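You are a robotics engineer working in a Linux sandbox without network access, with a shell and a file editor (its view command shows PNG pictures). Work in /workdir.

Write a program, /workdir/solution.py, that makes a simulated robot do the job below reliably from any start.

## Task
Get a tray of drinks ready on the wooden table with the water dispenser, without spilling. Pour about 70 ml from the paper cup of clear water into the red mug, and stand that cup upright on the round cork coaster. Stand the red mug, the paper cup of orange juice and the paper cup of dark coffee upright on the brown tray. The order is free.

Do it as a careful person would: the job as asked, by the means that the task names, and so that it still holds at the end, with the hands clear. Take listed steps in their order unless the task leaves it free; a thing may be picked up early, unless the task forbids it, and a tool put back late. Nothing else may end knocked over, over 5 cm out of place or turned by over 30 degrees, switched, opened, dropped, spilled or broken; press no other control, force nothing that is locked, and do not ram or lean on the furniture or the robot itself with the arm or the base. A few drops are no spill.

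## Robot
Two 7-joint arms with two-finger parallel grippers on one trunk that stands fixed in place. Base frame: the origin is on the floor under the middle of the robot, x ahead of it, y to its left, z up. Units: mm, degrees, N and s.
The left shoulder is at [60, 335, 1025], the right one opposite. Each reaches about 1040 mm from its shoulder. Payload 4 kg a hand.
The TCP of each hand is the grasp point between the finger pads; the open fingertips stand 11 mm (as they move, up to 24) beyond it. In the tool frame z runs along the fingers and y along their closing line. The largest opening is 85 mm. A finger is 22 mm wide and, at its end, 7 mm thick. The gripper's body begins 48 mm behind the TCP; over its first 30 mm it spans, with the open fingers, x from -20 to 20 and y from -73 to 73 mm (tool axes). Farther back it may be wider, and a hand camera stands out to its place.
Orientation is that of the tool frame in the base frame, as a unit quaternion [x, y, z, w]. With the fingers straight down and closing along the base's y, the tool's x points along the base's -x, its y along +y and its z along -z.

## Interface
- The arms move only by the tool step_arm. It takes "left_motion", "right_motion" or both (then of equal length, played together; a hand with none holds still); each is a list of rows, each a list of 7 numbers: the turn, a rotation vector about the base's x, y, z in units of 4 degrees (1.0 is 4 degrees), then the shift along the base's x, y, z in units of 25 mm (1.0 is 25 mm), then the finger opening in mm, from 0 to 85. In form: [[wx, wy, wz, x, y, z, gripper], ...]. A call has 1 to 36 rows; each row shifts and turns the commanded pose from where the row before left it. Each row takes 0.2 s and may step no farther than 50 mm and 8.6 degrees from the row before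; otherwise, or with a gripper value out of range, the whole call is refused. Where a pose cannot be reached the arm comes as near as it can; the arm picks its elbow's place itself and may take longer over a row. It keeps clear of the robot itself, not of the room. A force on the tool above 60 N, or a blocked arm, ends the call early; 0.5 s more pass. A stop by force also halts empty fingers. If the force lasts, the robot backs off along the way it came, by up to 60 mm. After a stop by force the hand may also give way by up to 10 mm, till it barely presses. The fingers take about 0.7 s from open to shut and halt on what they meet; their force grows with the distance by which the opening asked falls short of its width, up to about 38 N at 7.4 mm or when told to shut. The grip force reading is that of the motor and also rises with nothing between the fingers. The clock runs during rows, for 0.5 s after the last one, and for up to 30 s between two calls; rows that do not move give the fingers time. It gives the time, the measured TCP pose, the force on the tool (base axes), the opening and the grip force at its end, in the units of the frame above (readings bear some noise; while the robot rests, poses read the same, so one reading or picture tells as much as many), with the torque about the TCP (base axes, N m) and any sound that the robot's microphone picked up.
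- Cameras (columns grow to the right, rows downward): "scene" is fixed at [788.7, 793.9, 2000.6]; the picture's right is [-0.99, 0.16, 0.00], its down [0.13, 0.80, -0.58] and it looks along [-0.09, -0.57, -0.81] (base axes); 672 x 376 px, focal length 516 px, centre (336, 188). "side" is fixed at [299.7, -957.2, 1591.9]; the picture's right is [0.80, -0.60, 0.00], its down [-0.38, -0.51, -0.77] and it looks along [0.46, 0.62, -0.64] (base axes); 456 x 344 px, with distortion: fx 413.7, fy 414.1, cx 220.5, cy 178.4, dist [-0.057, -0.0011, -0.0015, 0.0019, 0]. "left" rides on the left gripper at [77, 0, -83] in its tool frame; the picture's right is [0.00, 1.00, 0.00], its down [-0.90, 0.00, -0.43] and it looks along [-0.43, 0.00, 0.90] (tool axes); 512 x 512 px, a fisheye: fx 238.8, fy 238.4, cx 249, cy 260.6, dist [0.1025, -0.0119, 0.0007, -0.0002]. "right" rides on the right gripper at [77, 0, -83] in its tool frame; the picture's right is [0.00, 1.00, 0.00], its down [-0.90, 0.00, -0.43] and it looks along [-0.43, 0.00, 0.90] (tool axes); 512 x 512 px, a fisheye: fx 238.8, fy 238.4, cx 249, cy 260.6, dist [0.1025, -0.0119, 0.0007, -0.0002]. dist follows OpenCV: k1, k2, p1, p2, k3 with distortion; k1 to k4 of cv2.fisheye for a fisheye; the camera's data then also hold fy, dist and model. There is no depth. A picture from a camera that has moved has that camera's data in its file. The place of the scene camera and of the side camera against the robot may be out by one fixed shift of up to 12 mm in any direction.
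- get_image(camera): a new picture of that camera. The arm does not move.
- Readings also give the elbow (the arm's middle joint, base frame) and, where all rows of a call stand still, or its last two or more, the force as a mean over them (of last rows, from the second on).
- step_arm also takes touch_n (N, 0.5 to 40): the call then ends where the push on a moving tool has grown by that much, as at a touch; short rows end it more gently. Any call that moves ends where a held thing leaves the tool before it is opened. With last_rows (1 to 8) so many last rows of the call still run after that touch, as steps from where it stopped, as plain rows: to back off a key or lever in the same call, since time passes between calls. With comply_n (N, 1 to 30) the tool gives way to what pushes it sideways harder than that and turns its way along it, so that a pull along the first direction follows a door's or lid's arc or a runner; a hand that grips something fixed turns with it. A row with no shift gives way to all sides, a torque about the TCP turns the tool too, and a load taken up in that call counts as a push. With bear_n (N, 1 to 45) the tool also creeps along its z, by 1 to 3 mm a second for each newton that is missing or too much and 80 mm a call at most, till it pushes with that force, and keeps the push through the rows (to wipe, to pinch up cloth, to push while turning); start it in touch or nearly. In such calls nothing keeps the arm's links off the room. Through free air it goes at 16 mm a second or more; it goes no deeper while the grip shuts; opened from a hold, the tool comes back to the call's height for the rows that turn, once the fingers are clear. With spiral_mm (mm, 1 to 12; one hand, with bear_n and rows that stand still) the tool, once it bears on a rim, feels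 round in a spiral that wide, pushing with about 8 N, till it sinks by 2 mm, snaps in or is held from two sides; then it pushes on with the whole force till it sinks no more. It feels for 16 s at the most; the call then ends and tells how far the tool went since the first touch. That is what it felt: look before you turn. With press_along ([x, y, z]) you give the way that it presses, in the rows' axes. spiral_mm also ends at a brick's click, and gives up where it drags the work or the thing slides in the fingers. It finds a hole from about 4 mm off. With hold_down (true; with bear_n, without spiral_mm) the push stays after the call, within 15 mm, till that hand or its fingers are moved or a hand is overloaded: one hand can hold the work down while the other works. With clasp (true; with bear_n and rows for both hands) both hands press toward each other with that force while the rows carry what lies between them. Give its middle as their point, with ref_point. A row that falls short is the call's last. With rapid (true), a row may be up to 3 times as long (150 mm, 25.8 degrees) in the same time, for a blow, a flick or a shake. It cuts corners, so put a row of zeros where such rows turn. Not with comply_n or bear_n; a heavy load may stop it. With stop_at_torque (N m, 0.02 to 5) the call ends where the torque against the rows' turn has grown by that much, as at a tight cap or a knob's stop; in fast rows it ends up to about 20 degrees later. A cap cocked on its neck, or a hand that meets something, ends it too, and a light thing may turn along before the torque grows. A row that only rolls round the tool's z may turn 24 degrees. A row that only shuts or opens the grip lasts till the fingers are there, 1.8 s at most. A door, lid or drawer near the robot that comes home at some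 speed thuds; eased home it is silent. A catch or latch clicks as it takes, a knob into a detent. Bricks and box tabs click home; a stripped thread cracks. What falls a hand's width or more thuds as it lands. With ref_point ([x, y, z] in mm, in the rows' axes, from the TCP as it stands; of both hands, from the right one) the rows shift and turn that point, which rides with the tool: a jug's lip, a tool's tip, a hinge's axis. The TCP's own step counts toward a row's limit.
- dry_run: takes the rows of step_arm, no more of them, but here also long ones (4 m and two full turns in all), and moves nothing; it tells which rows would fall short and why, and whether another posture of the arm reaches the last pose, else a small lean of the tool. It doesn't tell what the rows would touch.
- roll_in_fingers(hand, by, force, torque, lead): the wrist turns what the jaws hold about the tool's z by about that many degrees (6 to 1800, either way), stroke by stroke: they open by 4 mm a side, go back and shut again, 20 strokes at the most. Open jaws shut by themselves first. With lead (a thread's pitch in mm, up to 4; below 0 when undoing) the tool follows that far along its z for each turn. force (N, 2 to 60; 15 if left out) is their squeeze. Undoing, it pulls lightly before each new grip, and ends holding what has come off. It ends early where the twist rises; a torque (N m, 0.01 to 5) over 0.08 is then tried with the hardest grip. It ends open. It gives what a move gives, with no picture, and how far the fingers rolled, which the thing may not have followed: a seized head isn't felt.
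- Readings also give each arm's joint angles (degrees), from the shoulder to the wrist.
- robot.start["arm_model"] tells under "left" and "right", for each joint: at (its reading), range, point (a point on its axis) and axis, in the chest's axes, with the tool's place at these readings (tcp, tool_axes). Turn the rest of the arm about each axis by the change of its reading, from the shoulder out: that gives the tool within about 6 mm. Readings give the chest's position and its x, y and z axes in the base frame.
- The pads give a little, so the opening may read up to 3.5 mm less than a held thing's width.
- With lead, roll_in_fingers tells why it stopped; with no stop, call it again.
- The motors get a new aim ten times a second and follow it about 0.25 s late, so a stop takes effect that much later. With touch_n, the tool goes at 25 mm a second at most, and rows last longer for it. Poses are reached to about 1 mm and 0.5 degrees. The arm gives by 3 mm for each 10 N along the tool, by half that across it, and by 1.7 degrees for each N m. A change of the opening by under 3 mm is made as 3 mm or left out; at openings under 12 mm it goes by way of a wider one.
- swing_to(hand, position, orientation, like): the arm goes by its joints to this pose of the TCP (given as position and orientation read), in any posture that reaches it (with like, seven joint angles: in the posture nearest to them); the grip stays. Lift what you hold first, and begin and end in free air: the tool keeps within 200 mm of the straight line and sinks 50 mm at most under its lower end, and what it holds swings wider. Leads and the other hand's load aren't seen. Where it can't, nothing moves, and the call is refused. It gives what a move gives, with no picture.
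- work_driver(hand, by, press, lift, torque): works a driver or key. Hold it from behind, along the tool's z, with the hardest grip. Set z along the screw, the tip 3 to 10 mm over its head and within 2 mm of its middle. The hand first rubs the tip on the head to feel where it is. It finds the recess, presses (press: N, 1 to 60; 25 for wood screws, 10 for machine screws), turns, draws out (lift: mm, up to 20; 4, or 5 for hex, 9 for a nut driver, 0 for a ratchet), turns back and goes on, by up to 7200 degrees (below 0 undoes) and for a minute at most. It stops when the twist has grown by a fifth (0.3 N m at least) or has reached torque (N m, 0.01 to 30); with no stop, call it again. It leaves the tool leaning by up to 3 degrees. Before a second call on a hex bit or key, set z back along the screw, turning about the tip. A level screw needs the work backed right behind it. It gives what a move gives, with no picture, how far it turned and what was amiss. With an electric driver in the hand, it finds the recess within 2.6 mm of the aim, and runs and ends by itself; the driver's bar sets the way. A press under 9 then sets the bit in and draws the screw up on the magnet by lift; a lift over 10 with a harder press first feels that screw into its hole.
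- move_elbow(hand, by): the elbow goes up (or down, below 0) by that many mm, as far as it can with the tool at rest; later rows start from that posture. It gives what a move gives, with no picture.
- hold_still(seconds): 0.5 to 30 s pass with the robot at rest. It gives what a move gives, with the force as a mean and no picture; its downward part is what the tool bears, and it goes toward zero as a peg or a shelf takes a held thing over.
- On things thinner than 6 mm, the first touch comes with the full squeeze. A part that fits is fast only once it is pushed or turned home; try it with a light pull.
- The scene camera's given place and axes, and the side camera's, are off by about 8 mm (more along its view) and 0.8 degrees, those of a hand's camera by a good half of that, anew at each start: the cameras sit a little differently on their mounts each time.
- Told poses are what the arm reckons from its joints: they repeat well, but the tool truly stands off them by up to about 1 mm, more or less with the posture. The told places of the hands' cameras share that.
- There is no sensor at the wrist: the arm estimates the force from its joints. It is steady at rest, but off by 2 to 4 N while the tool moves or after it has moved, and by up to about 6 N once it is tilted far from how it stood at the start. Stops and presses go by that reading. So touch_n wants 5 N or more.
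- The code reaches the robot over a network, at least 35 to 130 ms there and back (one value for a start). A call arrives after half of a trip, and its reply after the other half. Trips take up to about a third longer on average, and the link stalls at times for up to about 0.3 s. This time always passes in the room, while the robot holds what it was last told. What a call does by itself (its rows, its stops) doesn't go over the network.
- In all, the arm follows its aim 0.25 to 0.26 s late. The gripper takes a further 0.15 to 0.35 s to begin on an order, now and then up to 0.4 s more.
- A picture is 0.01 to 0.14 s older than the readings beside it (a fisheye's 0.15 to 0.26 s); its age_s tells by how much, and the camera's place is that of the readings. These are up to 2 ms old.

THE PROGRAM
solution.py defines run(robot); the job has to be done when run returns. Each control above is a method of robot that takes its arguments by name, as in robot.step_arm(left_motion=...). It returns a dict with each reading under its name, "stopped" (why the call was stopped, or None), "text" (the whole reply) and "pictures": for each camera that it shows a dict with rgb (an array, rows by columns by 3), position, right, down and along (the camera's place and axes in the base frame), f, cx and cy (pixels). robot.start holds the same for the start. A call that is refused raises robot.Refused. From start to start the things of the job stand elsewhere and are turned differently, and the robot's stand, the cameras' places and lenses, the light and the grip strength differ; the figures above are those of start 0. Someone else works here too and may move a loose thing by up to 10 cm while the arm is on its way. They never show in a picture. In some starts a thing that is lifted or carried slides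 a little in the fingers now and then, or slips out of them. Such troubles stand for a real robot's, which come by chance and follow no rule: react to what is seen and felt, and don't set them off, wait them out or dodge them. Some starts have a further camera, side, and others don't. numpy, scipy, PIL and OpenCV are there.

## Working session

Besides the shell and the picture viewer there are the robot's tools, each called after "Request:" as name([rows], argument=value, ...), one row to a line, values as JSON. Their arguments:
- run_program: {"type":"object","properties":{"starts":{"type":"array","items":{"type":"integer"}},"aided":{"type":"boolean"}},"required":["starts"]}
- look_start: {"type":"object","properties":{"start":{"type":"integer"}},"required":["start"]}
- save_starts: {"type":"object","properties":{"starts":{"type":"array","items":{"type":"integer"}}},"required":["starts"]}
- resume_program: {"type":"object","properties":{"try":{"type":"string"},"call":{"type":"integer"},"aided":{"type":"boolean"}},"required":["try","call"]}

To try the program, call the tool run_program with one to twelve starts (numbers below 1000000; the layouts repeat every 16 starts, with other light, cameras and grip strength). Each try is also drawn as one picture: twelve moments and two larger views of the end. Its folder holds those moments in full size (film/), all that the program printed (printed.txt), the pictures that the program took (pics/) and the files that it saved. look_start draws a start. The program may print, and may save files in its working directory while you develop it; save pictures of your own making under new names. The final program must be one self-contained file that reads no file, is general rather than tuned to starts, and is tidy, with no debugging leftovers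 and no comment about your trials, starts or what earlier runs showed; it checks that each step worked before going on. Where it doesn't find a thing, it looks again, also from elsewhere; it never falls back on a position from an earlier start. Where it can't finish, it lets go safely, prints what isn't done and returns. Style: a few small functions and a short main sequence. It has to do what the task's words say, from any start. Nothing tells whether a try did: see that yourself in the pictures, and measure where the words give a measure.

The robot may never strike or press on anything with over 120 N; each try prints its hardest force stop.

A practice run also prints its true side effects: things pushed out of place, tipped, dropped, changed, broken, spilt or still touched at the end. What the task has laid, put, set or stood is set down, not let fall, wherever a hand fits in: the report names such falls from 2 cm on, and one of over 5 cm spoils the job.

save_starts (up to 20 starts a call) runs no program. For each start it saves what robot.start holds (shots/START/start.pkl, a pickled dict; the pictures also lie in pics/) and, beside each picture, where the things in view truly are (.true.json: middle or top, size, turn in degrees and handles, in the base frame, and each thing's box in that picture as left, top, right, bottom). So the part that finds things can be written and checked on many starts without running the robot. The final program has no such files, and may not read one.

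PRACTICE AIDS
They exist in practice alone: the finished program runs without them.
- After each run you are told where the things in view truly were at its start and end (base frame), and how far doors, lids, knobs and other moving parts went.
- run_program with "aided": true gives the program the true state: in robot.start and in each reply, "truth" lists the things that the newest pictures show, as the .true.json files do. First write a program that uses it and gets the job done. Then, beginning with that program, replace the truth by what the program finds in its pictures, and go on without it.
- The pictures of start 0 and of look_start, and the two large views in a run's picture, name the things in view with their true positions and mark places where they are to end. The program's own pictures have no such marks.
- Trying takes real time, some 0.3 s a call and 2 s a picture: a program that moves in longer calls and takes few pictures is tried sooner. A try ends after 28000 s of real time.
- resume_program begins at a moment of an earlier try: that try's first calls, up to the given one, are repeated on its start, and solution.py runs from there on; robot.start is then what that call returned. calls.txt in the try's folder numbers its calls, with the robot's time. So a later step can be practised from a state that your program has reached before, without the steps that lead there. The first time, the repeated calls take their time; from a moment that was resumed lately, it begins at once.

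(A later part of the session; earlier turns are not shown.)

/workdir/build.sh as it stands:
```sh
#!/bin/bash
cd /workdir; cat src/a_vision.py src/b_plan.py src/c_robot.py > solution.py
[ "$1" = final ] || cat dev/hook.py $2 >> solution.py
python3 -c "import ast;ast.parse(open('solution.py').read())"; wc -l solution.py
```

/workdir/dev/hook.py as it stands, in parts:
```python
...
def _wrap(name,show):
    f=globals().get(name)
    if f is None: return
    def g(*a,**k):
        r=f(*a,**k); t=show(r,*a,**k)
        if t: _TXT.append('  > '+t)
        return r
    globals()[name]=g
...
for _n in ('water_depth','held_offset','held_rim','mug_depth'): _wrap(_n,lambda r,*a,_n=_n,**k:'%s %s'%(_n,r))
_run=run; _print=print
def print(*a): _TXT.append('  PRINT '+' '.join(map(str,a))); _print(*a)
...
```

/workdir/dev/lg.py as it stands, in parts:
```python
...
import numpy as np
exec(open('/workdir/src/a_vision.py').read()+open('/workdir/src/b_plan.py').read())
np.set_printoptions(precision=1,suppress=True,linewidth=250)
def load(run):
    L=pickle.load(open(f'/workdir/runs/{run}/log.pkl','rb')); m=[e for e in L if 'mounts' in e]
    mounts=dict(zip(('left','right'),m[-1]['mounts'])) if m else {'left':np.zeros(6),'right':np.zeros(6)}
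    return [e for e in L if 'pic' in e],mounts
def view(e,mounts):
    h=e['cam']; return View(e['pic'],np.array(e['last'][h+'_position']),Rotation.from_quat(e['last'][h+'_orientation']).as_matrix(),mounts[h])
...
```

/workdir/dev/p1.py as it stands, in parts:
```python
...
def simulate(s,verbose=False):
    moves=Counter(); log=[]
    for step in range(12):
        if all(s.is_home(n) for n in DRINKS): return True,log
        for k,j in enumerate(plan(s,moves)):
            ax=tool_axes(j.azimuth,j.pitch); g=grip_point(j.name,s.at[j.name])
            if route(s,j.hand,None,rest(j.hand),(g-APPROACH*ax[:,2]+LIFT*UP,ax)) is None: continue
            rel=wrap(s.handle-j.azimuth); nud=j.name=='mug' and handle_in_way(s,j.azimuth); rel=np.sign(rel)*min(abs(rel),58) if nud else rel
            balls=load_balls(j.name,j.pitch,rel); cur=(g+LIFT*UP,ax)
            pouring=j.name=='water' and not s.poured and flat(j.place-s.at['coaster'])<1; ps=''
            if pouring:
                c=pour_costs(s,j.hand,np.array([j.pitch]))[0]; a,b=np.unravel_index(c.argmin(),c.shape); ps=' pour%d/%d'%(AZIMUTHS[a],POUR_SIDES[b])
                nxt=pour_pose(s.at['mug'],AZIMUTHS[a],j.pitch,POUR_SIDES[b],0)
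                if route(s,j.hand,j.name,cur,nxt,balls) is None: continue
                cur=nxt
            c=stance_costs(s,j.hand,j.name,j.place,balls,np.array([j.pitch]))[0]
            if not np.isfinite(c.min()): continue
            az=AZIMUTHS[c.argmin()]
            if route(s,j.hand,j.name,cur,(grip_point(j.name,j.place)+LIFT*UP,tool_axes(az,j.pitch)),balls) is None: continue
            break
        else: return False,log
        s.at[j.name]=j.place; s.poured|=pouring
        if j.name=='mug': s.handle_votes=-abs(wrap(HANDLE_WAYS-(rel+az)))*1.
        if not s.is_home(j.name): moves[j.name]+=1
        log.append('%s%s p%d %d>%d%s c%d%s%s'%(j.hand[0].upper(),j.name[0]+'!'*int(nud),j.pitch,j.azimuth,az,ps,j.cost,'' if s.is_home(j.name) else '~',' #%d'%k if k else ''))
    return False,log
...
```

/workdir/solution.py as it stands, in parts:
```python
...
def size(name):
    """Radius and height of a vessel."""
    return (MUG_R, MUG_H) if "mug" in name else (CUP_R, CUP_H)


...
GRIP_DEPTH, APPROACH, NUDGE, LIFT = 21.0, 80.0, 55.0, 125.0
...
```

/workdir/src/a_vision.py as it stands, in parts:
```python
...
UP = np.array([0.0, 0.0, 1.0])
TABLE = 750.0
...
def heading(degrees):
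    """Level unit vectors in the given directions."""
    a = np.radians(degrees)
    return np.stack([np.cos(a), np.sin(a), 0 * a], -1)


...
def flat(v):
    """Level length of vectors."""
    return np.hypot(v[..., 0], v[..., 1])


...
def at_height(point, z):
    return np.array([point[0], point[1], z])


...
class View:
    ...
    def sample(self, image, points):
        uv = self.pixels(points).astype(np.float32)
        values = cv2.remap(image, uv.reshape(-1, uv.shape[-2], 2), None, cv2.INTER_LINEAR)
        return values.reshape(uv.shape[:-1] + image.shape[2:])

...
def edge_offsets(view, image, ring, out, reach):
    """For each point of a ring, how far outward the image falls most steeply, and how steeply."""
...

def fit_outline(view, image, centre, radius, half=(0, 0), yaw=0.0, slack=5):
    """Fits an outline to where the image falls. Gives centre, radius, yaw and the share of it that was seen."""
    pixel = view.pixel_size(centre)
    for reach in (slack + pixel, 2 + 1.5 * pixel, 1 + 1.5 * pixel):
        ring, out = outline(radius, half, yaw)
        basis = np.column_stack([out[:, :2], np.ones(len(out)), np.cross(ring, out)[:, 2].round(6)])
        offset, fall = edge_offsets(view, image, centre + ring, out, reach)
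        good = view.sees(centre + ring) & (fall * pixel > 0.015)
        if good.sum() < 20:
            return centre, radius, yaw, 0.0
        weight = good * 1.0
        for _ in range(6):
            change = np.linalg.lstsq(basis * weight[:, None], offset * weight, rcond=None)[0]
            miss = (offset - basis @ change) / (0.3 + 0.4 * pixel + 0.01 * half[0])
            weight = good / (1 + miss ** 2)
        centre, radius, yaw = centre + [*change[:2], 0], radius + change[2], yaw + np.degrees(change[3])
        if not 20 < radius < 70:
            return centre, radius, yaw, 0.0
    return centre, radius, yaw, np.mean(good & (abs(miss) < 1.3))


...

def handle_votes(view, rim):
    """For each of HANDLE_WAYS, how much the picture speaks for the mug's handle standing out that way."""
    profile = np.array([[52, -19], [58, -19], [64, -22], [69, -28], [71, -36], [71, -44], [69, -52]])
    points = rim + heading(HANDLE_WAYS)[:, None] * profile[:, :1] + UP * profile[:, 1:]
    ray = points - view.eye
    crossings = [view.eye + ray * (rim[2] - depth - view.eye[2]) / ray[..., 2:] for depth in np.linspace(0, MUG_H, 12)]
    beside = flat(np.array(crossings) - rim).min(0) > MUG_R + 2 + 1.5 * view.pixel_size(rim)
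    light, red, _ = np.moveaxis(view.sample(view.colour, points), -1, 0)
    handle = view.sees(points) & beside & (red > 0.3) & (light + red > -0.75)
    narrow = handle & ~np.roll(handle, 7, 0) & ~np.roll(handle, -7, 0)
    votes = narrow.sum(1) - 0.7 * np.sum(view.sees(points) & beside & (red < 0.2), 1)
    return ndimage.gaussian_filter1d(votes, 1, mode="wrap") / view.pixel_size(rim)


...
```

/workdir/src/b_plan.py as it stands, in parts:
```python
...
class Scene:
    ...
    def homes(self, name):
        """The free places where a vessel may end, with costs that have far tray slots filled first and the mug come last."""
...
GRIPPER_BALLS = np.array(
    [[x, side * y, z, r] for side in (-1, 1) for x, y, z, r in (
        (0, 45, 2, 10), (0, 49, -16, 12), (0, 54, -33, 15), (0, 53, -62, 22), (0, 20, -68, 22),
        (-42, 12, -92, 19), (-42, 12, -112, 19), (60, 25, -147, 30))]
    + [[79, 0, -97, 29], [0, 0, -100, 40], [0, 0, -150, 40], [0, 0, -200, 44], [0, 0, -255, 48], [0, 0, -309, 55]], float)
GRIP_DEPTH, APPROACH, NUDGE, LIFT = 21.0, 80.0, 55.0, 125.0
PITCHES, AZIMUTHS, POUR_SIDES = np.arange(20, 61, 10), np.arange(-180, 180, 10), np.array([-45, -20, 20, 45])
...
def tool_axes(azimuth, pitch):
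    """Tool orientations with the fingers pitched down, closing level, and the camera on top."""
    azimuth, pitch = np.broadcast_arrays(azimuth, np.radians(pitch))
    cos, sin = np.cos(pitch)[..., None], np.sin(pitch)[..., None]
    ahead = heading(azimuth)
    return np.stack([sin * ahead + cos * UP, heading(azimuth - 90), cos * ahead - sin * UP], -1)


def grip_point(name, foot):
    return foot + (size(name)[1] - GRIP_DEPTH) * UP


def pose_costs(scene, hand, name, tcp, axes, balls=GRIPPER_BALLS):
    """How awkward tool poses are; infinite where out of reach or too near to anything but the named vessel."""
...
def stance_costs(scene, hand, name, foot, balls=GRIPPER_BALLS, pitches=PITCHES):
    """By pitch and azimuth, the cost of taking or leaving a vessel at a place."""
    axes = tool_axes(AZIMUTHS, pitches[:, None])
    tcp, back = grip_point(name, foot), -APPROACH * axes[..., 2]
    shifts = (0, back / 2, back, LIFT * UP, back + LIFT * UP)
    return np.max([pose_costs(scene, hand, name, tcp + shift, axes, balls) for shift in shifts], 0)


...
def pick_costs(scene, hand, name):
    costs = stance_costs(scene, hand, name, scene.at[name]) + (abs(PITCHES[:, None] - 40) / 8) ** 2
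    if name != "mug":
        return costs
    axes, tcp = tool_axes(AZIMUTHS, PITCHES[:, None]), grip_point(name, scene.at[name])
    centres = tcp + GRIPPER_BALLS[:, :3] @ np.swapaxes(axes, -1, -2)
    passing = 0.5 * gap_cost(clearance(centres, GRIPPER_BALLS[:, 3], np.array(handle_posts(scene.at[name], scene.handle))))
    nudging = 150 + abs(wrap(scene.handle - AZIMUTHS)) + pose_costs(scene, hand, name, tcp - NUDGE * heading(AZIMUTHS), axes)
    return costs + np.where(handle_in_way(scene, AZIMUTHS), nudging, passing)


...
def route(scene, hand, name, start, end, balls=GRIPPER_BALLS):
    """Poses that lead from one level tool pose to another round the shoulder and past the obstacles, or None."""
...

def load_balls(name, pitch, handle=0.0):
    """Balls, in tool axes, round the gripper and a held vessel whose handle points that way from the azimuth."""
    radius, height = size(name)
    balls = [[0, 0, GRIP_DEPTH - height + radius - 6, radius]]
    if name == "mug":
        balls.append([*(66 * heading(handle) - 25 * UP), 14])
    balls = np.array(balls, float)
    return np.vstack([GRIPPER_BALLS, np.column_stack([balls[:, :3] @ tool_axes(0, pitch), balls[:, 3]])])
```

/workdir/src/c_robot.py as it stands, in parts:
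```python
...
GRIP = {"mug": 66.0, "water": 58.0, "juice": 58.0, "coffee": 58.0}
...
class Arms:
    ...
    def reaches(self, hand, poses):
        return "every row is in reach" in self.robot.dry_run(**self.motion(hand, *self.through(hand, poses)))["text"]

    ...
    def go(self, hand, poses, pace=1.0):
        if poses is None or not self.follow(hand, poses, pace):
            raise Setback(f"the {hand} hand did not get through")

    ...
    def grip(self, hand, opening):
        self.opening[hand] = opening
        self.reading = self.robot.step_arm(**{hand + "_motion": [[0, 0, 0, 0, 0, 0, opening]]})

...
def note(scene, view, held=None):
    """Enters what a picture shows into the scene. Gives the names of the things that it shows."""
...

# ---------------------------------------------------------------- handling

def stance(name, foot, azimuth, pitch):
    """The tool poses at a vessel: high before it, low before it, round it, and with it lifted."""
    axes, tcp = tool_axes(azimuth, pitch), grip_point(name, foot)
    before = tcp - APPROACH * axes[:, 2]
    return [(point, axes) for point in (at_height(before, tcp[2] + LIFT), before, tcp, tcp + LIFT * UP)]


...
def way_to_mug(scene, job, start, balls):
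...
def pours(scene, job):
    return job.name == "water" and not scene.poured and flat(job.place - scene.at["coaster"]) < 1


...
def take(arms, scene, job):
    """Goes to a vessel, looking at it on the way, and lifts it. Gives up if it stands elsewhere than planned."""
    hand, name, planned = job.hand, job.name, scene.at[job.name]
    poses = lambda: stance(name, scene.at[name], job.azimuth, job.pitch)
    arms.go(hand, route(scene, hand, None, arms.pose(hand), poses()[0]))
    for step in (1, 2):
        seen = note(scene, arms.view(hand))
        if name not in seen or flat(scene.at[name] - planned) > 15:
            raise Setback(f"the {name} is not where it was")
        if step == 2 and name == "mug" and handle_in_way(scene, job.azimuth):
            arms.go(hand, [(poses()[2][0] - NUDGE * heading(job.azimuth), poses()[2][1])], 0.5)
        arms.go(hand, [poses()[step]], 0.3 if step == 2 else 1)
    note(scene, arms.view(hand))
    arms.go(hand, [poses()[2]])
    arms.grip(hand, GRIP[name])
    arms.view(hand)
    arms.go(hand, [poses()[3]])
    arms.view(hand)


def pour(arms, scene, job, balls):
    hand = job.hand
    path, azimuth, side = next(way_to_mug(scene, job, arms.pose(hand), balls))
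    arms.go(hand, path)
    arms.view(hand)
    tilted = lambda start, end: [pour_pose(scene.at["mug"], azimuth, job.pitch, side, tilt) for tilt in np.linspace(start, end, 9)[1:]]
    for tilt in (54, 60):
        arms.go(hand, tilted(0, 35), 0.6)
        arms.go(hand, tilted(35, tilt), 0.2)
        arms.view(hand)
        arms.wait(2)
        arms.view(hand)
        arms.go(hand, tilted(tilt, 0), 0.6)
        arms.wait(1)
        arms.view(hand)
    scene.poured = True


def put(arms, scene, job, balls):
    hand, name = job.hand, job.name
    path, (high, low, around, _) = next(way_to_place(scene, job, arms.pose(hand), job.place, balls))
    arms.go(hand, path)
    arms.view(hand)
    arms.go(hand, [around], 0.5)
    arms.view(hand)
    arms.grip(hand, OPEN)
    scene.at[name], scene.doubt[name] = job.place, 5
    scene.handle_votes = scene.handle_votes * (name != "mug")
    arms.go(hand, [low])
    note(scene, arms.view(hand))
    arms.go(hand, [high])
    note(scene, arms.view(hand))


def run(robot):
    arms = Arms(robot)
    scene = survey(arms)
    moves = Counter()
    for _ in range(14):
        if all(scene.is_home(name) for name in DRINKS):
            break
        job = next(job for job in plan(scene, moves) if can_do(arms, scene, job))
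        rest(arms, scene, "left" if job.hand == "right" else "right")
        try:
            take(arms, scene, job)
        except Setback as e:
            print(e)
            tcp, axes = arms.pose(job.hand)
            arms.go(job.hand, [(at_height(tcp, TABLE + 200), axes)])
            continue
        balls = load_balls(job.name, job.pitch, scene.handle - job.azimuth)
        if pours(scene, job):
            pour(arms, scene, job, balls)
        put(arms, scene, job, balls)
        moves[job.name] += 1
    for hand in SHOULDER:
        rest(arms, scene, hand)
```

View /workdir/dev/v.png

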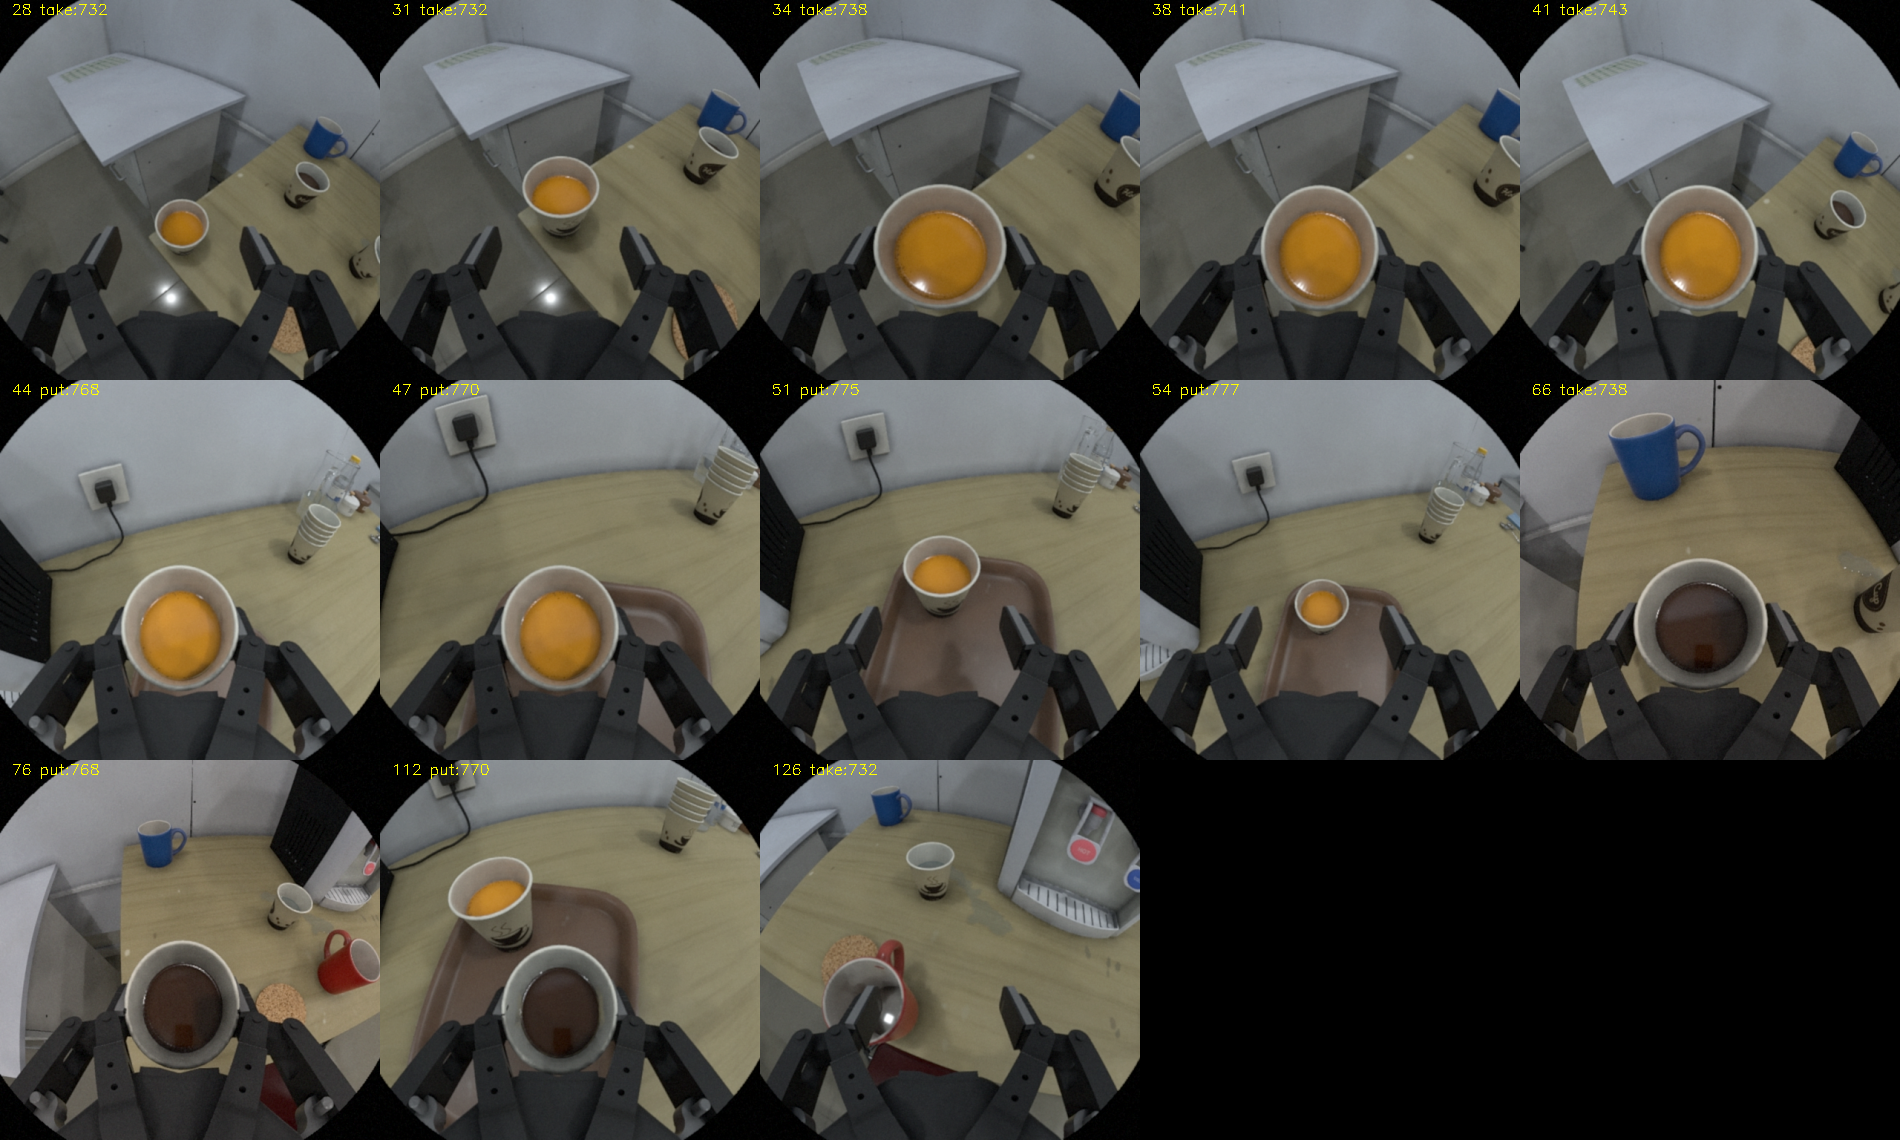

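```bash
cd /workdir && python3 - <<'E'
s=open('src/a_vision.py').read()
a=s.index('def handle_votes')
s=s[:a]+'''def rim_in_hand(view, name):
    """The centre of the rim between the fingers and its widths ahead and aside, as shares of the round rim's; or None.

    A gripped paper cup is oval, so its distance from the camera is told by the width ahead.
    """
    radius, aside = size(name)[0], view.axes[:, 1]
    angles = np.radians(np.arange(-150, 151, 4))
    parts = np.column_stack([np.cos(angles), np.sin(angles)])
    ways = np.array([np.cross(aside, -UP), aside])
    out, basis = parts @ ways, np.column_stack([parts, parts ** 2])
    centre = view.tcp + GRIP_DEPTH * UP
    tries = np.mgrid[-12:13:1.5, -4.5:5:1.5, 0.8:1.15:0.025, 0.8:1.01:0.05].reshape(4, -1).T
    tries[:, 2:] = radius * tries[:, 2:3] * np.column_stack([np.ones(len(tries)), tries[:, 3]])
    rings = centre + (tries[:, None, :2] + tries[:, None, 2:] * parts) @ ways
    bright = cv2.GaussianBlur(view.white, (0, 0), 1.2)
    crest = view.sample(bright, rings - 1.3 * out)
    contrast = np.minimum(crest - view.sample(bright, rings + 1.5 * out), 3 * (crest - view.sample(bright, rings - 4.5 * out)) + 0.1)
    shape = tries[np.clip(contrast, -0.1, 0.25).mean(1).argmax()]
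    for reach in (2.5, 1.5):
        offset, fall = edge_offsets(view, view.white, centre + (shape[:2] + shape[2:] * parts) @ ways, out, reach)
        change, fits = robust_fit(basis, offset, fall > 0.03, 0.4)
        shape = shape + change
    if fits.mean() > 0.55:
        rim = centre + shape[:2] @ ways
        return view.eye + (rim - view.eye) * radius / shape[2], shape[3] / shape[2], fits.mean()


'''+s[a:]
s=s.replace('''        weight = good * 1.0
        for _ in range(6):
            change = np.linalg.lstsq(basis * weight[:, None], offset * weight, rcond=None)[0]
            miss = (offset - basis @ change) / (0.3 + 0.4 * pixel + 0.01 * half[0])
            weight = good / (1 + miss ** 2)
''','''        change, fits = robust_fit(basis, offset, good, 0.3 + 0.4 * pixel + 0.01 * half[0])
''').replace("return centre, radius, yaw, np.mean(good & (abs(miss) < 1.3))","return centre, radius, yaw, fits.mean()")
s=s.replace('''def fit_outline(''','''def robust_fit(basis, values, usable, spread):
    """A linear fit that disregards stray values. Gives its coefficients and which values it fits."""
    weight = usable * 1.0
    for _ in range(6):
        coefficients = np.linalg.lstsq(basis * weight[:, None], values * weight, rcond=None)[0]
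        miss = (values - basis @ coefficients) / spread
        weight = usable / (1 + miss ** 2)
    return coefficients, usable & (abs(miss) < 1.3)


def fit_outline(''')
open('src/a_vision.py','w').write(s)
E
cat > dev/t16.py <<'E'
import sys,time; sys.path[:0]=['/workdir/dev']
from lg import *
E,m=load('007_start0')
for e in E:
    if e['n'] in (34,38,41,44,47,66,70,73,76,79,99,103,106,109,112):
        v=view(e,m); t=time.time(); r=rim_in_hand(v,'juice')
        T=min([t for t in e['truth'] if t['name']=='paper cup'],key=lambda t:np.linalg.norm(t['centre']-v.tcp))
        print(e['n'],e['last'][e['cam']+'_finger_gap'],r and (r[0]-v.tcp,round(r[1],3),round(r[2],2)),'true',np.array(T['centre'])+[0,0,40]-v.tcp,T['tilt'],T['size'],'%.2f'%(time.time()-t))
E
python3 dev/t16.py
```

```text
34 85.2 (array([ 1. ,  0.2, 19.7]), np.float64(1.008), np.float64(1.0)) true [-0.4 -0.3 20.9] 0 [70.0, 70.0, 80.0] 0.14
38 59.1 (array([ 0.1, -0.1, 20.1]), np.float64(0.882), np.float64(0.89)) true [-1.1 -0.8 20.7] 0 [70.0, 70.0, 80.0] 0.09
41 59.1 (array([ 0.7,  0.5, 19.5]), np.float64(0.885), np.float64(0.95)) true [-0.1  0.3 21.3] 0 [70.0, 70.0, 80.0] 0.10
44 59.1 (array([ 0.5,  0.4, 18.6]), np.float64(0.891), np.float64(0.93)) true [-0.1  0.5 20.2] 0 [70.0, 70.0, 80.0] 0.10
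47 59.1 (array([ 0.1,  0.4, 19.2]), np.float64(0.892), np.float64(0.97)) true [-0.8  0.7 20.5] 0 [70.0, 70.0, 80.0] 0.13
66 85.2 (array([ 1.2,  0.1, 19.3]), np.float64(1.018), np.float64(1.0)) true [ 1.1  0.8 21.7] 0 [70.0, 70.0, 80.0] 0.10
70 59.5 (array([ 0.6, -0.7, 16.2]), np.float64(0.892), np.float64(0.95)) true [ 0.6  0.2 19.2] 0 [70.0, 70.0, 80.0] 0.10
73 59.1 (array([ 1.1, -1.2, 16.7]), np.float64(0.889), np.float64(0.95)) true [ 1.4  0.  19.7] 1 [70.0, 70.0, 80.0] 0.09
76 59.1 (array([ 1.1, -0.6, 16.4]), np.float64(0.888), np.float64(0.97)) true [ 0.8  0.1 19. ] 1 [70.0, 70.0, 80.0] 0.10
79 59.1 (array([ 1.6, -1.1, 17.5]), np.float64(0.892), np.float64(0.99)) true [ 1.9 -0.7 19.8] 1 [70.0, 70.0, 80.0] 0.11
99 84.8 (array([ 1.1,  1. , 19.7]), np.float64(1.016), np.float64(0.93)) true [-0.1  0.9 21.5] 0 [70.0, 70.0, 80.0] 0.10
103 59.1 (array([ 0.7,  0.7, 15.9]), np.float64(0.897), np.float64(0.95)) true [-1.4 -0.2 19.3] 0 [70.0, 70.0, 80.0] 0.10
106 58.8 (array([ 0.7,  1. , 15.9]), np.float64(0.894), np.float64(0.95)) true [-0.3 -0.1 19.5] 0 [70.0, 70.0, 80.0] 0.10
109 58.8 (array([ 0.6,  0.3, 17.4]), np.float64(0.885), np.float64(0.96)) true [ 0.2  0.  19.3] 1 [70.0, 70.0, 80.0] 0.10
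112 59.1 (array([ 0.4,  0.4, 17.8]), np.float64(0.889), np.float64(0.99)) true [-0.5  0.7 19.7] 0 [70.0, 70.0, 80.0] 0.10
```

```bash
cd /workdir && python3 - <<'E'
s=open('src/b_plan.py').read()
s=s.replace("GRIP_DEPTH, APPROACH, NUDGE, LIFT = 21.0, 80.0, 55.0, 125.0","GRIP_DEPTH, APPROACH, LIFT = 21.0, 56.0, 125.0")
s=s.replace("tcp, back = grip_point(name, foot), -APPROACH * axes[..., 2]\n    shifts = (0, back / 2, back, LIFT * UP, back + LIFT * UP)","tcp, back = grip_point(name, foot), -APPROACH * heading(AZIMUTHS)\n    shifts = (0, (back + APPROACH * UP) / 2, back + APPROACH * UP, LIFT * UP, back + LIFT * UP)")
s=s.replace("tcp - NUDGE * heading","tcp - APPROACH * heading")
s=s.replace('''def load_balls(''','''def viewpoints(scene, hand, name, place, start, balls):
    """Routes to poses, at the start's pitch, whose camera sees a place past the fingers and what they hold."""
    pitch = np.degrees(np.arctan2(-start[1][2, 2], start[1][2, 0]))
    axes = tool_axes(AZIMUTHS, pitch)
    ends = []
    for ahead, aside in ((170, 230), (170, -230), (330, 0)):
        tcp = at_height(place, TABLE + 240) - ahead * heading(AZIMUTHS) - aside * heading(AZIMUTHS + 90)
        costs = pose_costs(scene, hand, name, tcp, axes, balls) + 0.05 * (flat(tcp - start[0]) + flat(place - start[0]))
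        ends += [(costs[i], tcp[i], axes[i]) for i in np.argsort(costs)[:6:5] if np.isfinite(costs[i])]
    return [end[1:] for end in sorted(ends, key=lambda end: end[0])]


def load_balls(''')
open('src/b_plan.py','w').write(s)
s=open('src/c_robot.py').read()
s=s.replace("before = tcp - APPROACH * axes[:, 2]","before = tcp + APPROACH * (UP - heading(azimuth))").replace("NUDGE * heading","APPROACH * heading")
s=s.replace('''# ---------------------------------------------------------------- handling
''','''def look_for(arms, scene, hand, name, held=None, balls=GRIPPER_BALLS):
    """Looks from one place after another at where a thing last was, until it shows."""
    for pose in viewpoints(scene, hand, held, scene.at[name], arms.pose(hand), balls):
        path = route(scene, hand, held, arms.pose(hand), pose, balls)
        if path and arms.reaches(hand, path):
            arms.go(hand, path)
            if name in note(scene, arms.view(hand), held):
                return True
    return False


# ---------------------------------------------------------------- handling
''')
s=s.replace('''            arms.go(job.hand, [(at_height(tcp, TABLE + 200), axes)])
''','''            arms.go(job.hand, [(at_height(tcp, TABLE + 200), axes)])
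            look_for(arms, scene, job.hand, job.name)
''')
s=s.replace('''    note(scene, arms.view(hand))
    arms.go(hand, [poses()[2]])
    arms.grip(hand, GRIP[name])
    arms.view(hand)
    arms.go(hand, [poses()[3]])
    arms.view(hand)
''','''    rim_in_hand(arms.view(hand), name)
    arms.grip(hand, GRIP[name])
    rim_in_hand(arms.view(hand), name)
    arms.go(hand, [poses()[3]])
    rim_in_hand(arms.view(hand), name)
''')
s=s.replace('''    path, azimuth, side = next(way_to_mug(''','''    look_for(arms, scene, hand, "mug", job.name, balls)
    path, azimuth, side = next(way_to_mug(''')
s=s.replace('''    path, (high, low, around, _) = next(''','''    if any(flat(job.place - place) < 1 for place, _ in scene.homes(name)):
        look_for(arms, scene, hand, "coaster" if name == "water" else "tray", name, balls)
    path, (high, low, around, _) = next(''')
s=s.replace('''    arms.go(hand, path)
    arms.view(hand)
    arms.go(hand, [around], 0.5)
    arms.view(hand)
''','''    arms.go(hand, path)
    rim_in_hand(arms.view(hand), name)
    arms.go(hand, [around], 0.5)
    rim_in_hand(arms.view(hand), name)
''')
s=s.replace("if any(flat(job.place - place) < 1 for place, _ in scene.homes(name)):","if job.place[2] > TABLE:").replace("flat(job.place - scene.at[\"coaster\"]) < 1","job.place[2] > TABLE")
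s=s.replace('''    arms.go(hand, path)
    arms.view(hand)
    tilted''','''    arms.go(hand, path)
    rim_in_hand(arms.view(hand), job.name)
    tilted''')
open('src/c_robot.py','w').write(s)
s=open('dev/hook.py').read()
s=s.replace("_run=run;","_wrap('rim_in_hand',lambda r,v,n:'inhand %s %s'%(n,r and ((r[0]-v.tcp).round(1),np.round(r[1:],2).tolist())))\n_run=run;")
open('dev/hook.py','w').write(s)
s=open('dev/p1.py').read()
s=s.replace("g-APPROACH*ax[:,2]+LIFT*UP","g-APPROACH*heading(j.azimuth)+LIFT*UP")
open('dev/p1.py','w').write(s)
E
./build.sh dev
```

```text
908 solution.py
```

Request:
run_program(starts=[0,1,2,3,4,6], aided=true)

```text
start 0: the program ran to its end; ended at 379 s after 250 calls; force stops 0; side effects: none; picture: runs/008_start0/film.png
truly, at the start (base frame, mm): paper cup middle [908.0, 17.0, 790.0], turned -60.0 degrees; mug middle [780.0, -55.0, 797.0], turned 4.0 degrees; coaster top [729.0, 84.0, 756.0], turned -154.0 degrees; tray top [844.0, -590.0, 754.0], turned -29.0 degrees; paper cup middle [691.0, 304.0, 790.0], turned -19.0 degrees; paper cup middle [932.0, 214.0, 790.0], turned 147.0 degrees
truly, at the end (base frame, mm): paper cup middle [730.0, 85.0, 796.0], turned -31.0 degrees; mug middle [806.0, -526.0, 801.0], turned -25.0 degrees; coaster top [729.0, 84.0, 756.0], turned -154.0 degrees; tray top [844.0, -590.0, 754.0], turned -29.0 degrees; paper cup middle [933.0, -595.0, 794.0], turned -89.0 degrees; paper cup middle [827.0, -620.0, 794.0], turned 86.0 degrees
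truly, parts that move: cold tap lever turns from 0 (shut) to 13 (open) degrees: -0 at the start, -0 to -0 on the way, -0 at the end; dispenser power switch turns from -12 (shut) to 12 (open) degrees: -12 at the start, -12 to -12 on the way, -12 at the end; dispenser heat switch turns from -12 (shut) to 12 (open) degrees: -12 at the start, -12 to -12 on the way, -12 at the end; hot tap lever turns from 0 (shut) to 13 (open) degrees: -0 at the start, -0 to -0 on the way, -0 at the end

start 1: the program ran to its end; ended at 83 s after 41 calls; force stops 0; side effects: cup is still touched; picture: runs/008_start1/film.png
truly, at the start (base frame, mm): paper cup middle [757.0, 93.0, 790.0], turned -167.0 degrees; mug middle [602.0, 2.0, 797.0], turned -24.0 degrees; coaster top [594.0, 133.0, 756.0], turned 7.0 degrees; tray top [670.0, -320.0, 754.0], turned -90.0 degrees; paper cup middle [713.0, 276.0, 790.0], turned -5.0 degrees; paper cup middle [908.0, 175.0, 790.0], turned 52.0 degrees; coaster middle [594.0, 133.0, 753.0], turned 7.0 degrees
truly, at the end (base frame, mm): paper cup middle [757.0, 93.0, 790.0], turned -167.0 degrees; mug middle [602.0, 2.0, 797.0], turned -24.0 degrees; coaster top [594.0, 133.0, 756.0], turned 7.0 degrees; tray top [670.0, -320.0, 754.0], turned -90.0 degrees; paper cup middle [713.0, 276.0, 790.0], turned -5.0 degrees; paper cup middle [797.0, 21.0, 963.0], turned 28.0 degrees; hot tap lever middle [843.0, -135.0, 913.0], turned to -0.0 degrees (shut 0.0, open 13.0); cold tap lever middle [843.0, -229.0, 913.0], turned to -0.0 degrees (shut 0.0, open 13.0); water dispenser middle [956.0, -182.0, 933.0], turned -90.0 degrees; drip grille middle [847.0, -182.0, 776.0], turned -90.0 degrees; drip tray middle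 [846.0, -182.0, 767.0], turned -90.0 degrees; coaster middle [594.0, 133.0, 753.0], turned 7.0 degrees; dispenser power switch middle [927.0, -325.0, 990.0], turned to -12.0 degrees (shut -12.0, open 12.0); dispenser heat switch middle [969.0, -325.0, 990.0], turned to -12.0 degrees (shut -12.0, open 12.0); mug middle [1050.0, 282.0, 797.0], turned -90.0 degrees; serving tray middle [670.0, -320.0, 761.0], turned -90.0 degrees
truly, parts that move: hot tap lever turns from 0 (shut) to 13 (open) degrees: -0 at the start, -0 to -0 on the way, -0 at the end; cold tap lever turns from 0 (shut) to 13 (open) degrees: -0 at the start, -0 to -0 on the way, -0 at the end; dispenser power switch turns from -12 (shut) to 12 (open) degrees: -12 at the start, -12 to -12 on the way, -12 at the end; dispenser heat switch turns from -12 (shut) to 12 (open) degrees: -12 at the start, -12 to -12 on the way, -12 at the end
job, balls)
    ~~~^^^^^^^^^^^^^^^^^^^^^^^^^
  File "solution.py", line 823, in put
    look_for(arms, scene, hand, "coaster" if name == "water" else "tray", name, balls)
    ~~~~~~~~^^^^^^^^^^^^^^^^^^^^^^^^^^^^^^^^^^^^^^^^^^^^^^^^^^^^^^^^^^^^^^^^^^^^^^^^^^
  File "solution.py", line 726, in look_for
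    arms.go(hand, path)
    ~~~~~~~^^^^^^^^^^^^
  File "solution.py", line 635, in go
    raise Setback(f"the {hand} hand did not get through")
<run_path>.Setback: the left hand did not get through

start 2: the program ran to its end; ended at 607 s after 366 calls; force stops 0; side effects: cup is still touched; picture: runs/008_start2/film.png
truly, at the start (base frame, mm): paper cup middle [443.0, -398.0, 790.0], turned 45.0 degrees; mug middle [430.0, -581.0, 797.0], turned 156.0 degrees; coaster top [402.0, -258.0, 756.0], turned 155.0 degrees; tray top [299.0, -930.0, 754.0], turned -50.0 degrees; paper cup middle [655.0, -144.0, 790.0], turned 178.0 degrees; paper cup middle [559.0, -274.0, 790.0], turned 119.0 degrees; hot tap lever middle [543.0, -585.0, 913.0], turned to -0.0 degrees (shut 0.0, open 13.0); cold tap lever middle [543.0, -679.0, 913.0], turned to -0.0 degrees (shut 0.0, open 13.0); coaster middle [402.0, -258.0, 753.0], turned 155.0 degrees
truly, at the end (base frame, mm): paper cup middle [443.0, -398.0, 790.0], turned 45.0 degrees; mug middle [430.0, -581.0, 797.0], turned 156.0 degrees; coaster top [402.0, -258.0, 756.0], turned 155.0 degrees; tray top [299.0, -930.0, 754.0], turned -50.0 degrees; paper cup middle [655.0, -144.0, 790.0], turned 178.0 degrees; paper cup middle [255.0, -869.0, 1061.0], turned 9.0 degrees; serving tray middle [299.0, -930.0, 761.0], turned -50.0 degrees; cold tap lever middle [543.0, -679.0, 913.0], turned to -0.0 degrees (shut 0.0, open 13.0); dispenser power switch middle [627.0, -775.0, 990.0], turned to -12.0 degrees (shut -12.0, open 12.0); dispenser heat switch middle [669.0, -775.0, 990.0], turned to -12.0 degrees (shut -12.0, open 12.0); hot tap lever middle [543.0, -585.0, 913.0], turned to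 -0.0 degrees (shut 0.0, open 13.0)
truly, parts that move: hot tap lever turns from 0 (shut) to 13 (open) degrees: -0 at the start, -0 to -0 on the way, -0 at the end; cold tap lever turns from 0 (shut) to 13 (open) degrees: -0 at the start, -0 to -0 on the way, -0 at the end; dispenser power switch turns from -12 (shut) to 12 (open) degrees: -12 at the start, -12 to -12 on the way, -12 at the end; dispenser heat switch turns from -12 (shut) to 12 (open) degrees: -12 at the start, -12 to -12 on the way, -12 at the end
the right hand did not get through
the coffee is not where it was
the coffee is not where it was
the coffee is not where it was
the coffee is not where it was
the coffee is not where it was
the coffee is not where it was
the coffee is not where it was
the coffee is not where it was
the coffee is not where it was
the coffee is not where it was
the coffee is not where it was
the coffee is not where it was
the coffee is not where it was
                             orientation=Rotation.from_matrix(axes).as_quat().tolist())
                                       ^^^^^^^^^^^^^^^^^^^^^^^^^^^^^^^^^^^^^^^^^^^^^^^^^^^^^^^^^^
  File "solution.py", line 876, in g
    try: r=f(**kw)
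           ~^^^^^^
           ~~~~~~~~~~~~^^
Refused: it found no way there; nothing moved

start 3: the program ran to its end; ended at 104 s after 49 calls; force stops 0; side effects: cup is still touched; picture: runs/008_start3/film.png
truly, at the start (base frame, mm): paper cup middle [795.0, 164.0, 790.0], turned -27.0 degrees; mug middle [663.0, -146.0, 797.0], turned 61.0 degrees; coaster top [668.0, 163.0, 756.0], turned -155.0 degrees; tray top [717.0, -424.0, 754.0], turned 78.0 degrees; paper cup middle [846.0, 395.0, 790.0], turned 29.0 degrees; paper cup middle [965.0, 259.0, 790.0], turned -6.0 degrees
truly, at the end (base frame, mm): paper cup middle [620.0, -117.0, 872.0], turned -95.0 degrees; mug middle [663.0, -146.0, 797.0], turned 61.0 degrees; coaster top [668.0, 163.0, 756.0], turned -155.0 degrees; tray top [717.0, -424.0, 754.0], turned 78.0 degrees; paper cup middle [846.0, 395.0, 790.0], turned 29.0 degrees; paper cup middle [965.0, 259.0, 790.0], turned -6.0 degrees; hot tap lever middle [893.0, -85.0, 913.0], turned to -0.0 degrees (shut 0.0, open 13.0); cold tap lever middle [893.0, -179.0, 913.0], turned to -0.0 degrees (shut 0.0, open 13.0); drip grille middle [897.0, -132.0, 776.0], turned -90.0 degrees; drip tray middle [896.0, -132.0, 767.0], turned -90.0 degrees; coaster middle [668.0, 163.0, 753.0], turned -155.0 degrees; serving tray middle [717.0, -424.0, 761.0], turned 78.0 degrees; dispenser power switch middle [977.0, -275.0, 990.0], turned to -12.0 degrees (shut -12.0, open 12.0); water dispenser middle [1006.0, -132.0, 933.0], turned -90.0 degrees; dispenser heat switch middle [1019.0, -275.0, 990.0], turned to -12.0 degrees (shut -12.0, open 12.0)
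truly, parts that move: dispenser power switch turns from -12 (shut) to 12 (open) degrees: -12 at the start, -12 to -12 on the way, -12 at the end; dispenser heat switch turns from -12 (shut) to 12 (open) degrees: -12 at the start, -12 to -12 on the way, -12 at the end; cold tap lever turns from 0 (shut) to 13 (open) degrees: -0 at the start, -0 to -0 on the way, -0 at the end; hot tap lever turns from 0 (shut) to 13 (open) degrees: -0 at the start, -0 to -0 on the way, -0 at the end
ost recent call last):
  File "solution.py", line 906, in run
    try: _run(_Proxy(robot))
         ~~~~^^^^^^^^^^^^^^^
  File "solution.py", line 857, in run
    pour(arms, scene, job, balls)
    ~~~~^^^^^^^^^^^^^^^^^^^^^^^^^
  File "solution.py", line 810, in pour
    arms.go(hand, tilted(35, tilt), 0.2)
    ~~~~~~~^^^^^^^^^^^^^^^^^^^^^^^^^^^^^
  File "solution.py", line 635, in go
    raise Setback(f"the {hand} hand did not get through")
<run_path>.Setback: the right hand did not get through

start 4: the program ran to its end; ended at 512 s after 412 calls; force stops 0; side effects: cup is still touched; picture: runs/008_start4/film.png
truly, at the start (base frame, mm): paper cup middle [874.0, 125.0, 790.0], turned -24.0 degrees; mug middle [653.0, 78.0, 797.0], turned 161.0 degrees; coaster top [835.0, 284.0, 756.0], turned -153.0 degrees; tray top [720.0, -270.0, 754.0], turned -90.0 degrees; paper cup middle [698.0, 324.0, 790.0], turned -19.0 degrees; paper cup middle [989.0, 209.0, 790.0], turned -88.0 degrees
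truly, at the end (base frame, mm): paper cup middle [249.0, 856.0, 1074.0], turned 56.0 degrees; mug middle [653.0, 78.0, 797.0], turned 161.0 degrees; coaster top [835.0, 284.0, 756.0], turned -153.0 degrees; tray top [720.0, -270.0, 754.0], turned -90.0 degrees; paper cup middle [759.0, -191.0, 794.0], turned -59.0 degrees; paper cup middle [989.0, 209.0, 790.0], turned -88.0 degrees
truly, parts that move: hot tap lever turns from 0 (shut) to 13 (open) degrees: -0 at the start, -0 to -0 on the way, -0 at the end; cold tap lever turns from 0 (shut) to 13 (open) degrees: -0 at the start, -0 to -0 on the way, -0 at the end; dispenser power switch turns from -12 (shut) to 12 (open) degrees: -12 at the start, -12 to -12 on the way, -12 at the end; dispenser heat switch turns from -12 (shut) to 12 (open) degrees: -12 at the start, -12 to -12 on the way, -12 at the end
the left hand did not get through
the water is not where it was
the water is not where it was
the water is not where it was
the water is not where it was
the water is not where it was
the water is not where it was
the water is not where it was
the water is not where it was
the water is not where it was
the water is not where it was
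the water is not where it was
the water is not where it was

start 6: the program ran to its end; ended at 645 s after 443 calls; force stops 0; side effects: cup is still touched; picture: runs/008_start6/film.png
truly, at the start (base frame, mm): paper cup middle [779.0, 168.0, 790.0], turned -13.0 degrees; mug middle [973.0, 45.0, 797.0], turned 75.0 degrees; coaster top [660.0, -25.0, 756.0], turned 90.0 degrees; tray top [669.0, -496.0, 754.0], turned 61.0 degrees; paper cup middle [733.0, 287.0, 790.0], turned 98.0 degrees; paper cup middle [964.0, 238.0, 790.0], turned -149.0 degrees
truly, at the end (base frame, mm): paper cup middle [779.0, 168.0, 790.0], turned -13.0 degrees; mug middle [973.0, 45.0, 797.0], turned 75.0 degrees; coaster top [660.0, -25.0, 756.0], turned 90.0 degrees; tray top [669.0, -496.0, 754.0], turned 61.0 degrees; paper cup middle [249.0, -854.0, 1070.0], turned 8.0 degrees; paper cup middle [964.0, 238.0, 790.0], turned -149.0 degrees
truly, parts that move: dispenser power switch turns from -12 (shut) to 12 (open) degrees: -12 at the start, -12 to -12 on the way, -12 at the end; cold tap lever turns from 0 (shut) to 13 (open) degrees: -0 at the start, -0 to -0 on the way, -0 at the end; dispenser heat switch turns from -12 (shut) to 12 (open) degrees: -12 at the start, -12 to -12 on the way, -12 at the end; hot tap lever turns from 0 (shut) to 13 (open) degrees: -0 at the start, -0 to -0 on the way, -0 at the end
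the right hand did not get through
the juice is not where it was
the juice is not where it was
the juice is not where it was
the juice is not where it was
the juice is not where it was
the juice is not where it was
the juice is not where it was
the juice is not where it was
the juice is not where it was
the juice is not where it was
the juice is not where it was
the juice is not where it was
the juice is not where it was
```

```bash
cd /workdir && for s in 1 2 3 4 6; do echo == $s; grep -v 'hold_still\|pic ' runs/008_start$s/log.txt | grep -m1 -B5 'Traceback\|PRINT' | cut -c1-330; done
```

```text
== 1
37 78.5 step_arm left [907.9, 174.1, 933.5] F[0.4, 3.3, -2.4] gap 59.1/2.4 q[8, 55, -6, 61, 16, 15, -12]  ['take:797', 'run:848']
  > inhand coffee (array([ 1.5,  0.1, 17.7]), [0.91, 0.96])
40 dry every row is in reach
41 82.9 step_arm left [794.9, 21.4, 983.9] F[0.3, 0.7, -1.4] gap 59.1/2.3 q[6, 46, -25, 74, 19, 14, 1] stopped in row 12 (left hand): the held thing left the tool; the commanded pose is now the measured one ['look_for:726', 'put:823']
     ! stopped in row 12 (left hand): the held thing left the tool; the commanded pose is now the measured one
Traceback (most recent call last):
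== 2
  > inhand coffee (array([ 0.2, -0.1, 18.6]), [1.03, 0.93])
34 74.2 step_arm right [558.8, -274.2, 809.9] F[-1.4, 3.7, 0.3] gap 56.8/18.3 q[-44, 51, -47, 123, -14, -8, 71]  ['grip:643', 'take:795']
  > inhand coffee (array([ 1.1,  1.3, 18.2]), [0.87, 0.99])
37 76.8 step_arm right [558.5, -274.3, 817.9] F[-2.4, 2.4, -2.5] gap 57.6/3.2 q[-45, 50, -48, 123, -14, -7, 71] stopped in row 2 (right hand): the held thing left the tool; the commanded pose is now the measured one ['take:797', 'run:848']
     ! stopped in row 2 (right hand): the held thing left the tool; the commanded pose is now the measured one
  PRINT the right hand did not get through
== 3
45 96.2 step_arm right [622.5, -126.7, 934.2] F[0.1, 3.0, -1.9] gap 58.8/2.2 q[86, 66, 76, 102, -18, 22, -59]  ['pour:805', 'run:857']
  > inhand water (array([ 0.4, -0.3, 20.6]), [0.9, 0.93])
48 100.6 step_arm right [619.5, -121.9, 893.4] F[-0.5, 0.6, -2.8] gap 58.8/2.9 q[60, 42, 49, 97, -26, 30, -42]  ['pour:809', 'run:857']
49 103.8 step_arm right [621.6, -123.7, 890.4] F[-0.1, 1.2, -0.8] gap 58.8/2.2 q[44, 39, 37, 92, -33, 40, -33] stopped in row 14 (right hand): the held thing left the tool; the commanded pose is now the measured one ['pour:810', 'run:857']
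     ! stopped in row 14 (right hand): the held thing left the tool; the commanded pose is now the measured one
Traceback (most recent call last):
== 4
  > inhand water (array([ 1.3, -0.4, 18.9]), [1.02, 1.0])
67 109.9 step_arm left [873.6, 123.9, 810.4] F[-0.4, 0.4, 5.8] gap 54.3/19.4 q[20, 62, 8, 71, 2, -2, -10]  ['grip:643', 'take:795']
  > inhand water (array([ 2.1, -0.7, 20.3]), [0.91, 0.96])
70 111.7 step_arm left [873.7, 124.3, 812.9] F[-0.7, -0.9, -0.7] gap 58.8/1.4 q[19, 62, 8, 71, 2, -2, -10] stopped in row 1 (left hand): the held thing left the tool; the commanded pose is now the measured one ['take:797', 'run:848']
     ! stopped in row 1 (left hand): the held thing left the tool; the commanded pose is now the measured one
  PRINT the left hand did not get through
== 6
35 79.2 step_arm right [734.3, 286.8, 807.7] F[1.6, -0.5, 2.7] gap 58.5/1.4 q[66, 81, 48, 48, -5, 11, -51] stopped in row 1 (right hand): the held thing left the tool; the commanded pose is now the measured one ['grip:643', 'take:795']
     ! stopped in row 1 (right hand): the held thing left the tool; the commanded pose is now the measured one
  > inhand juice (array([ 1.4,  0. , 21.6]), [0.89, 0.95])
38 81.2 step_arm right [734.4, 286.6, 811.5] F[2.8, -0.4, -0.8] gap 58.5/1.2 q[66, 80, 48, 48, -5, 11, -51] stopped in row 1 (right hand): the held thing left the tool; the commanded pose is now the measured one ['take:797', 'run:848']
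     ! stopped in row 1 (right hand): the held thing left the tool; the commanded pose is now the measured one
  PRINT the right hand did not get through
```

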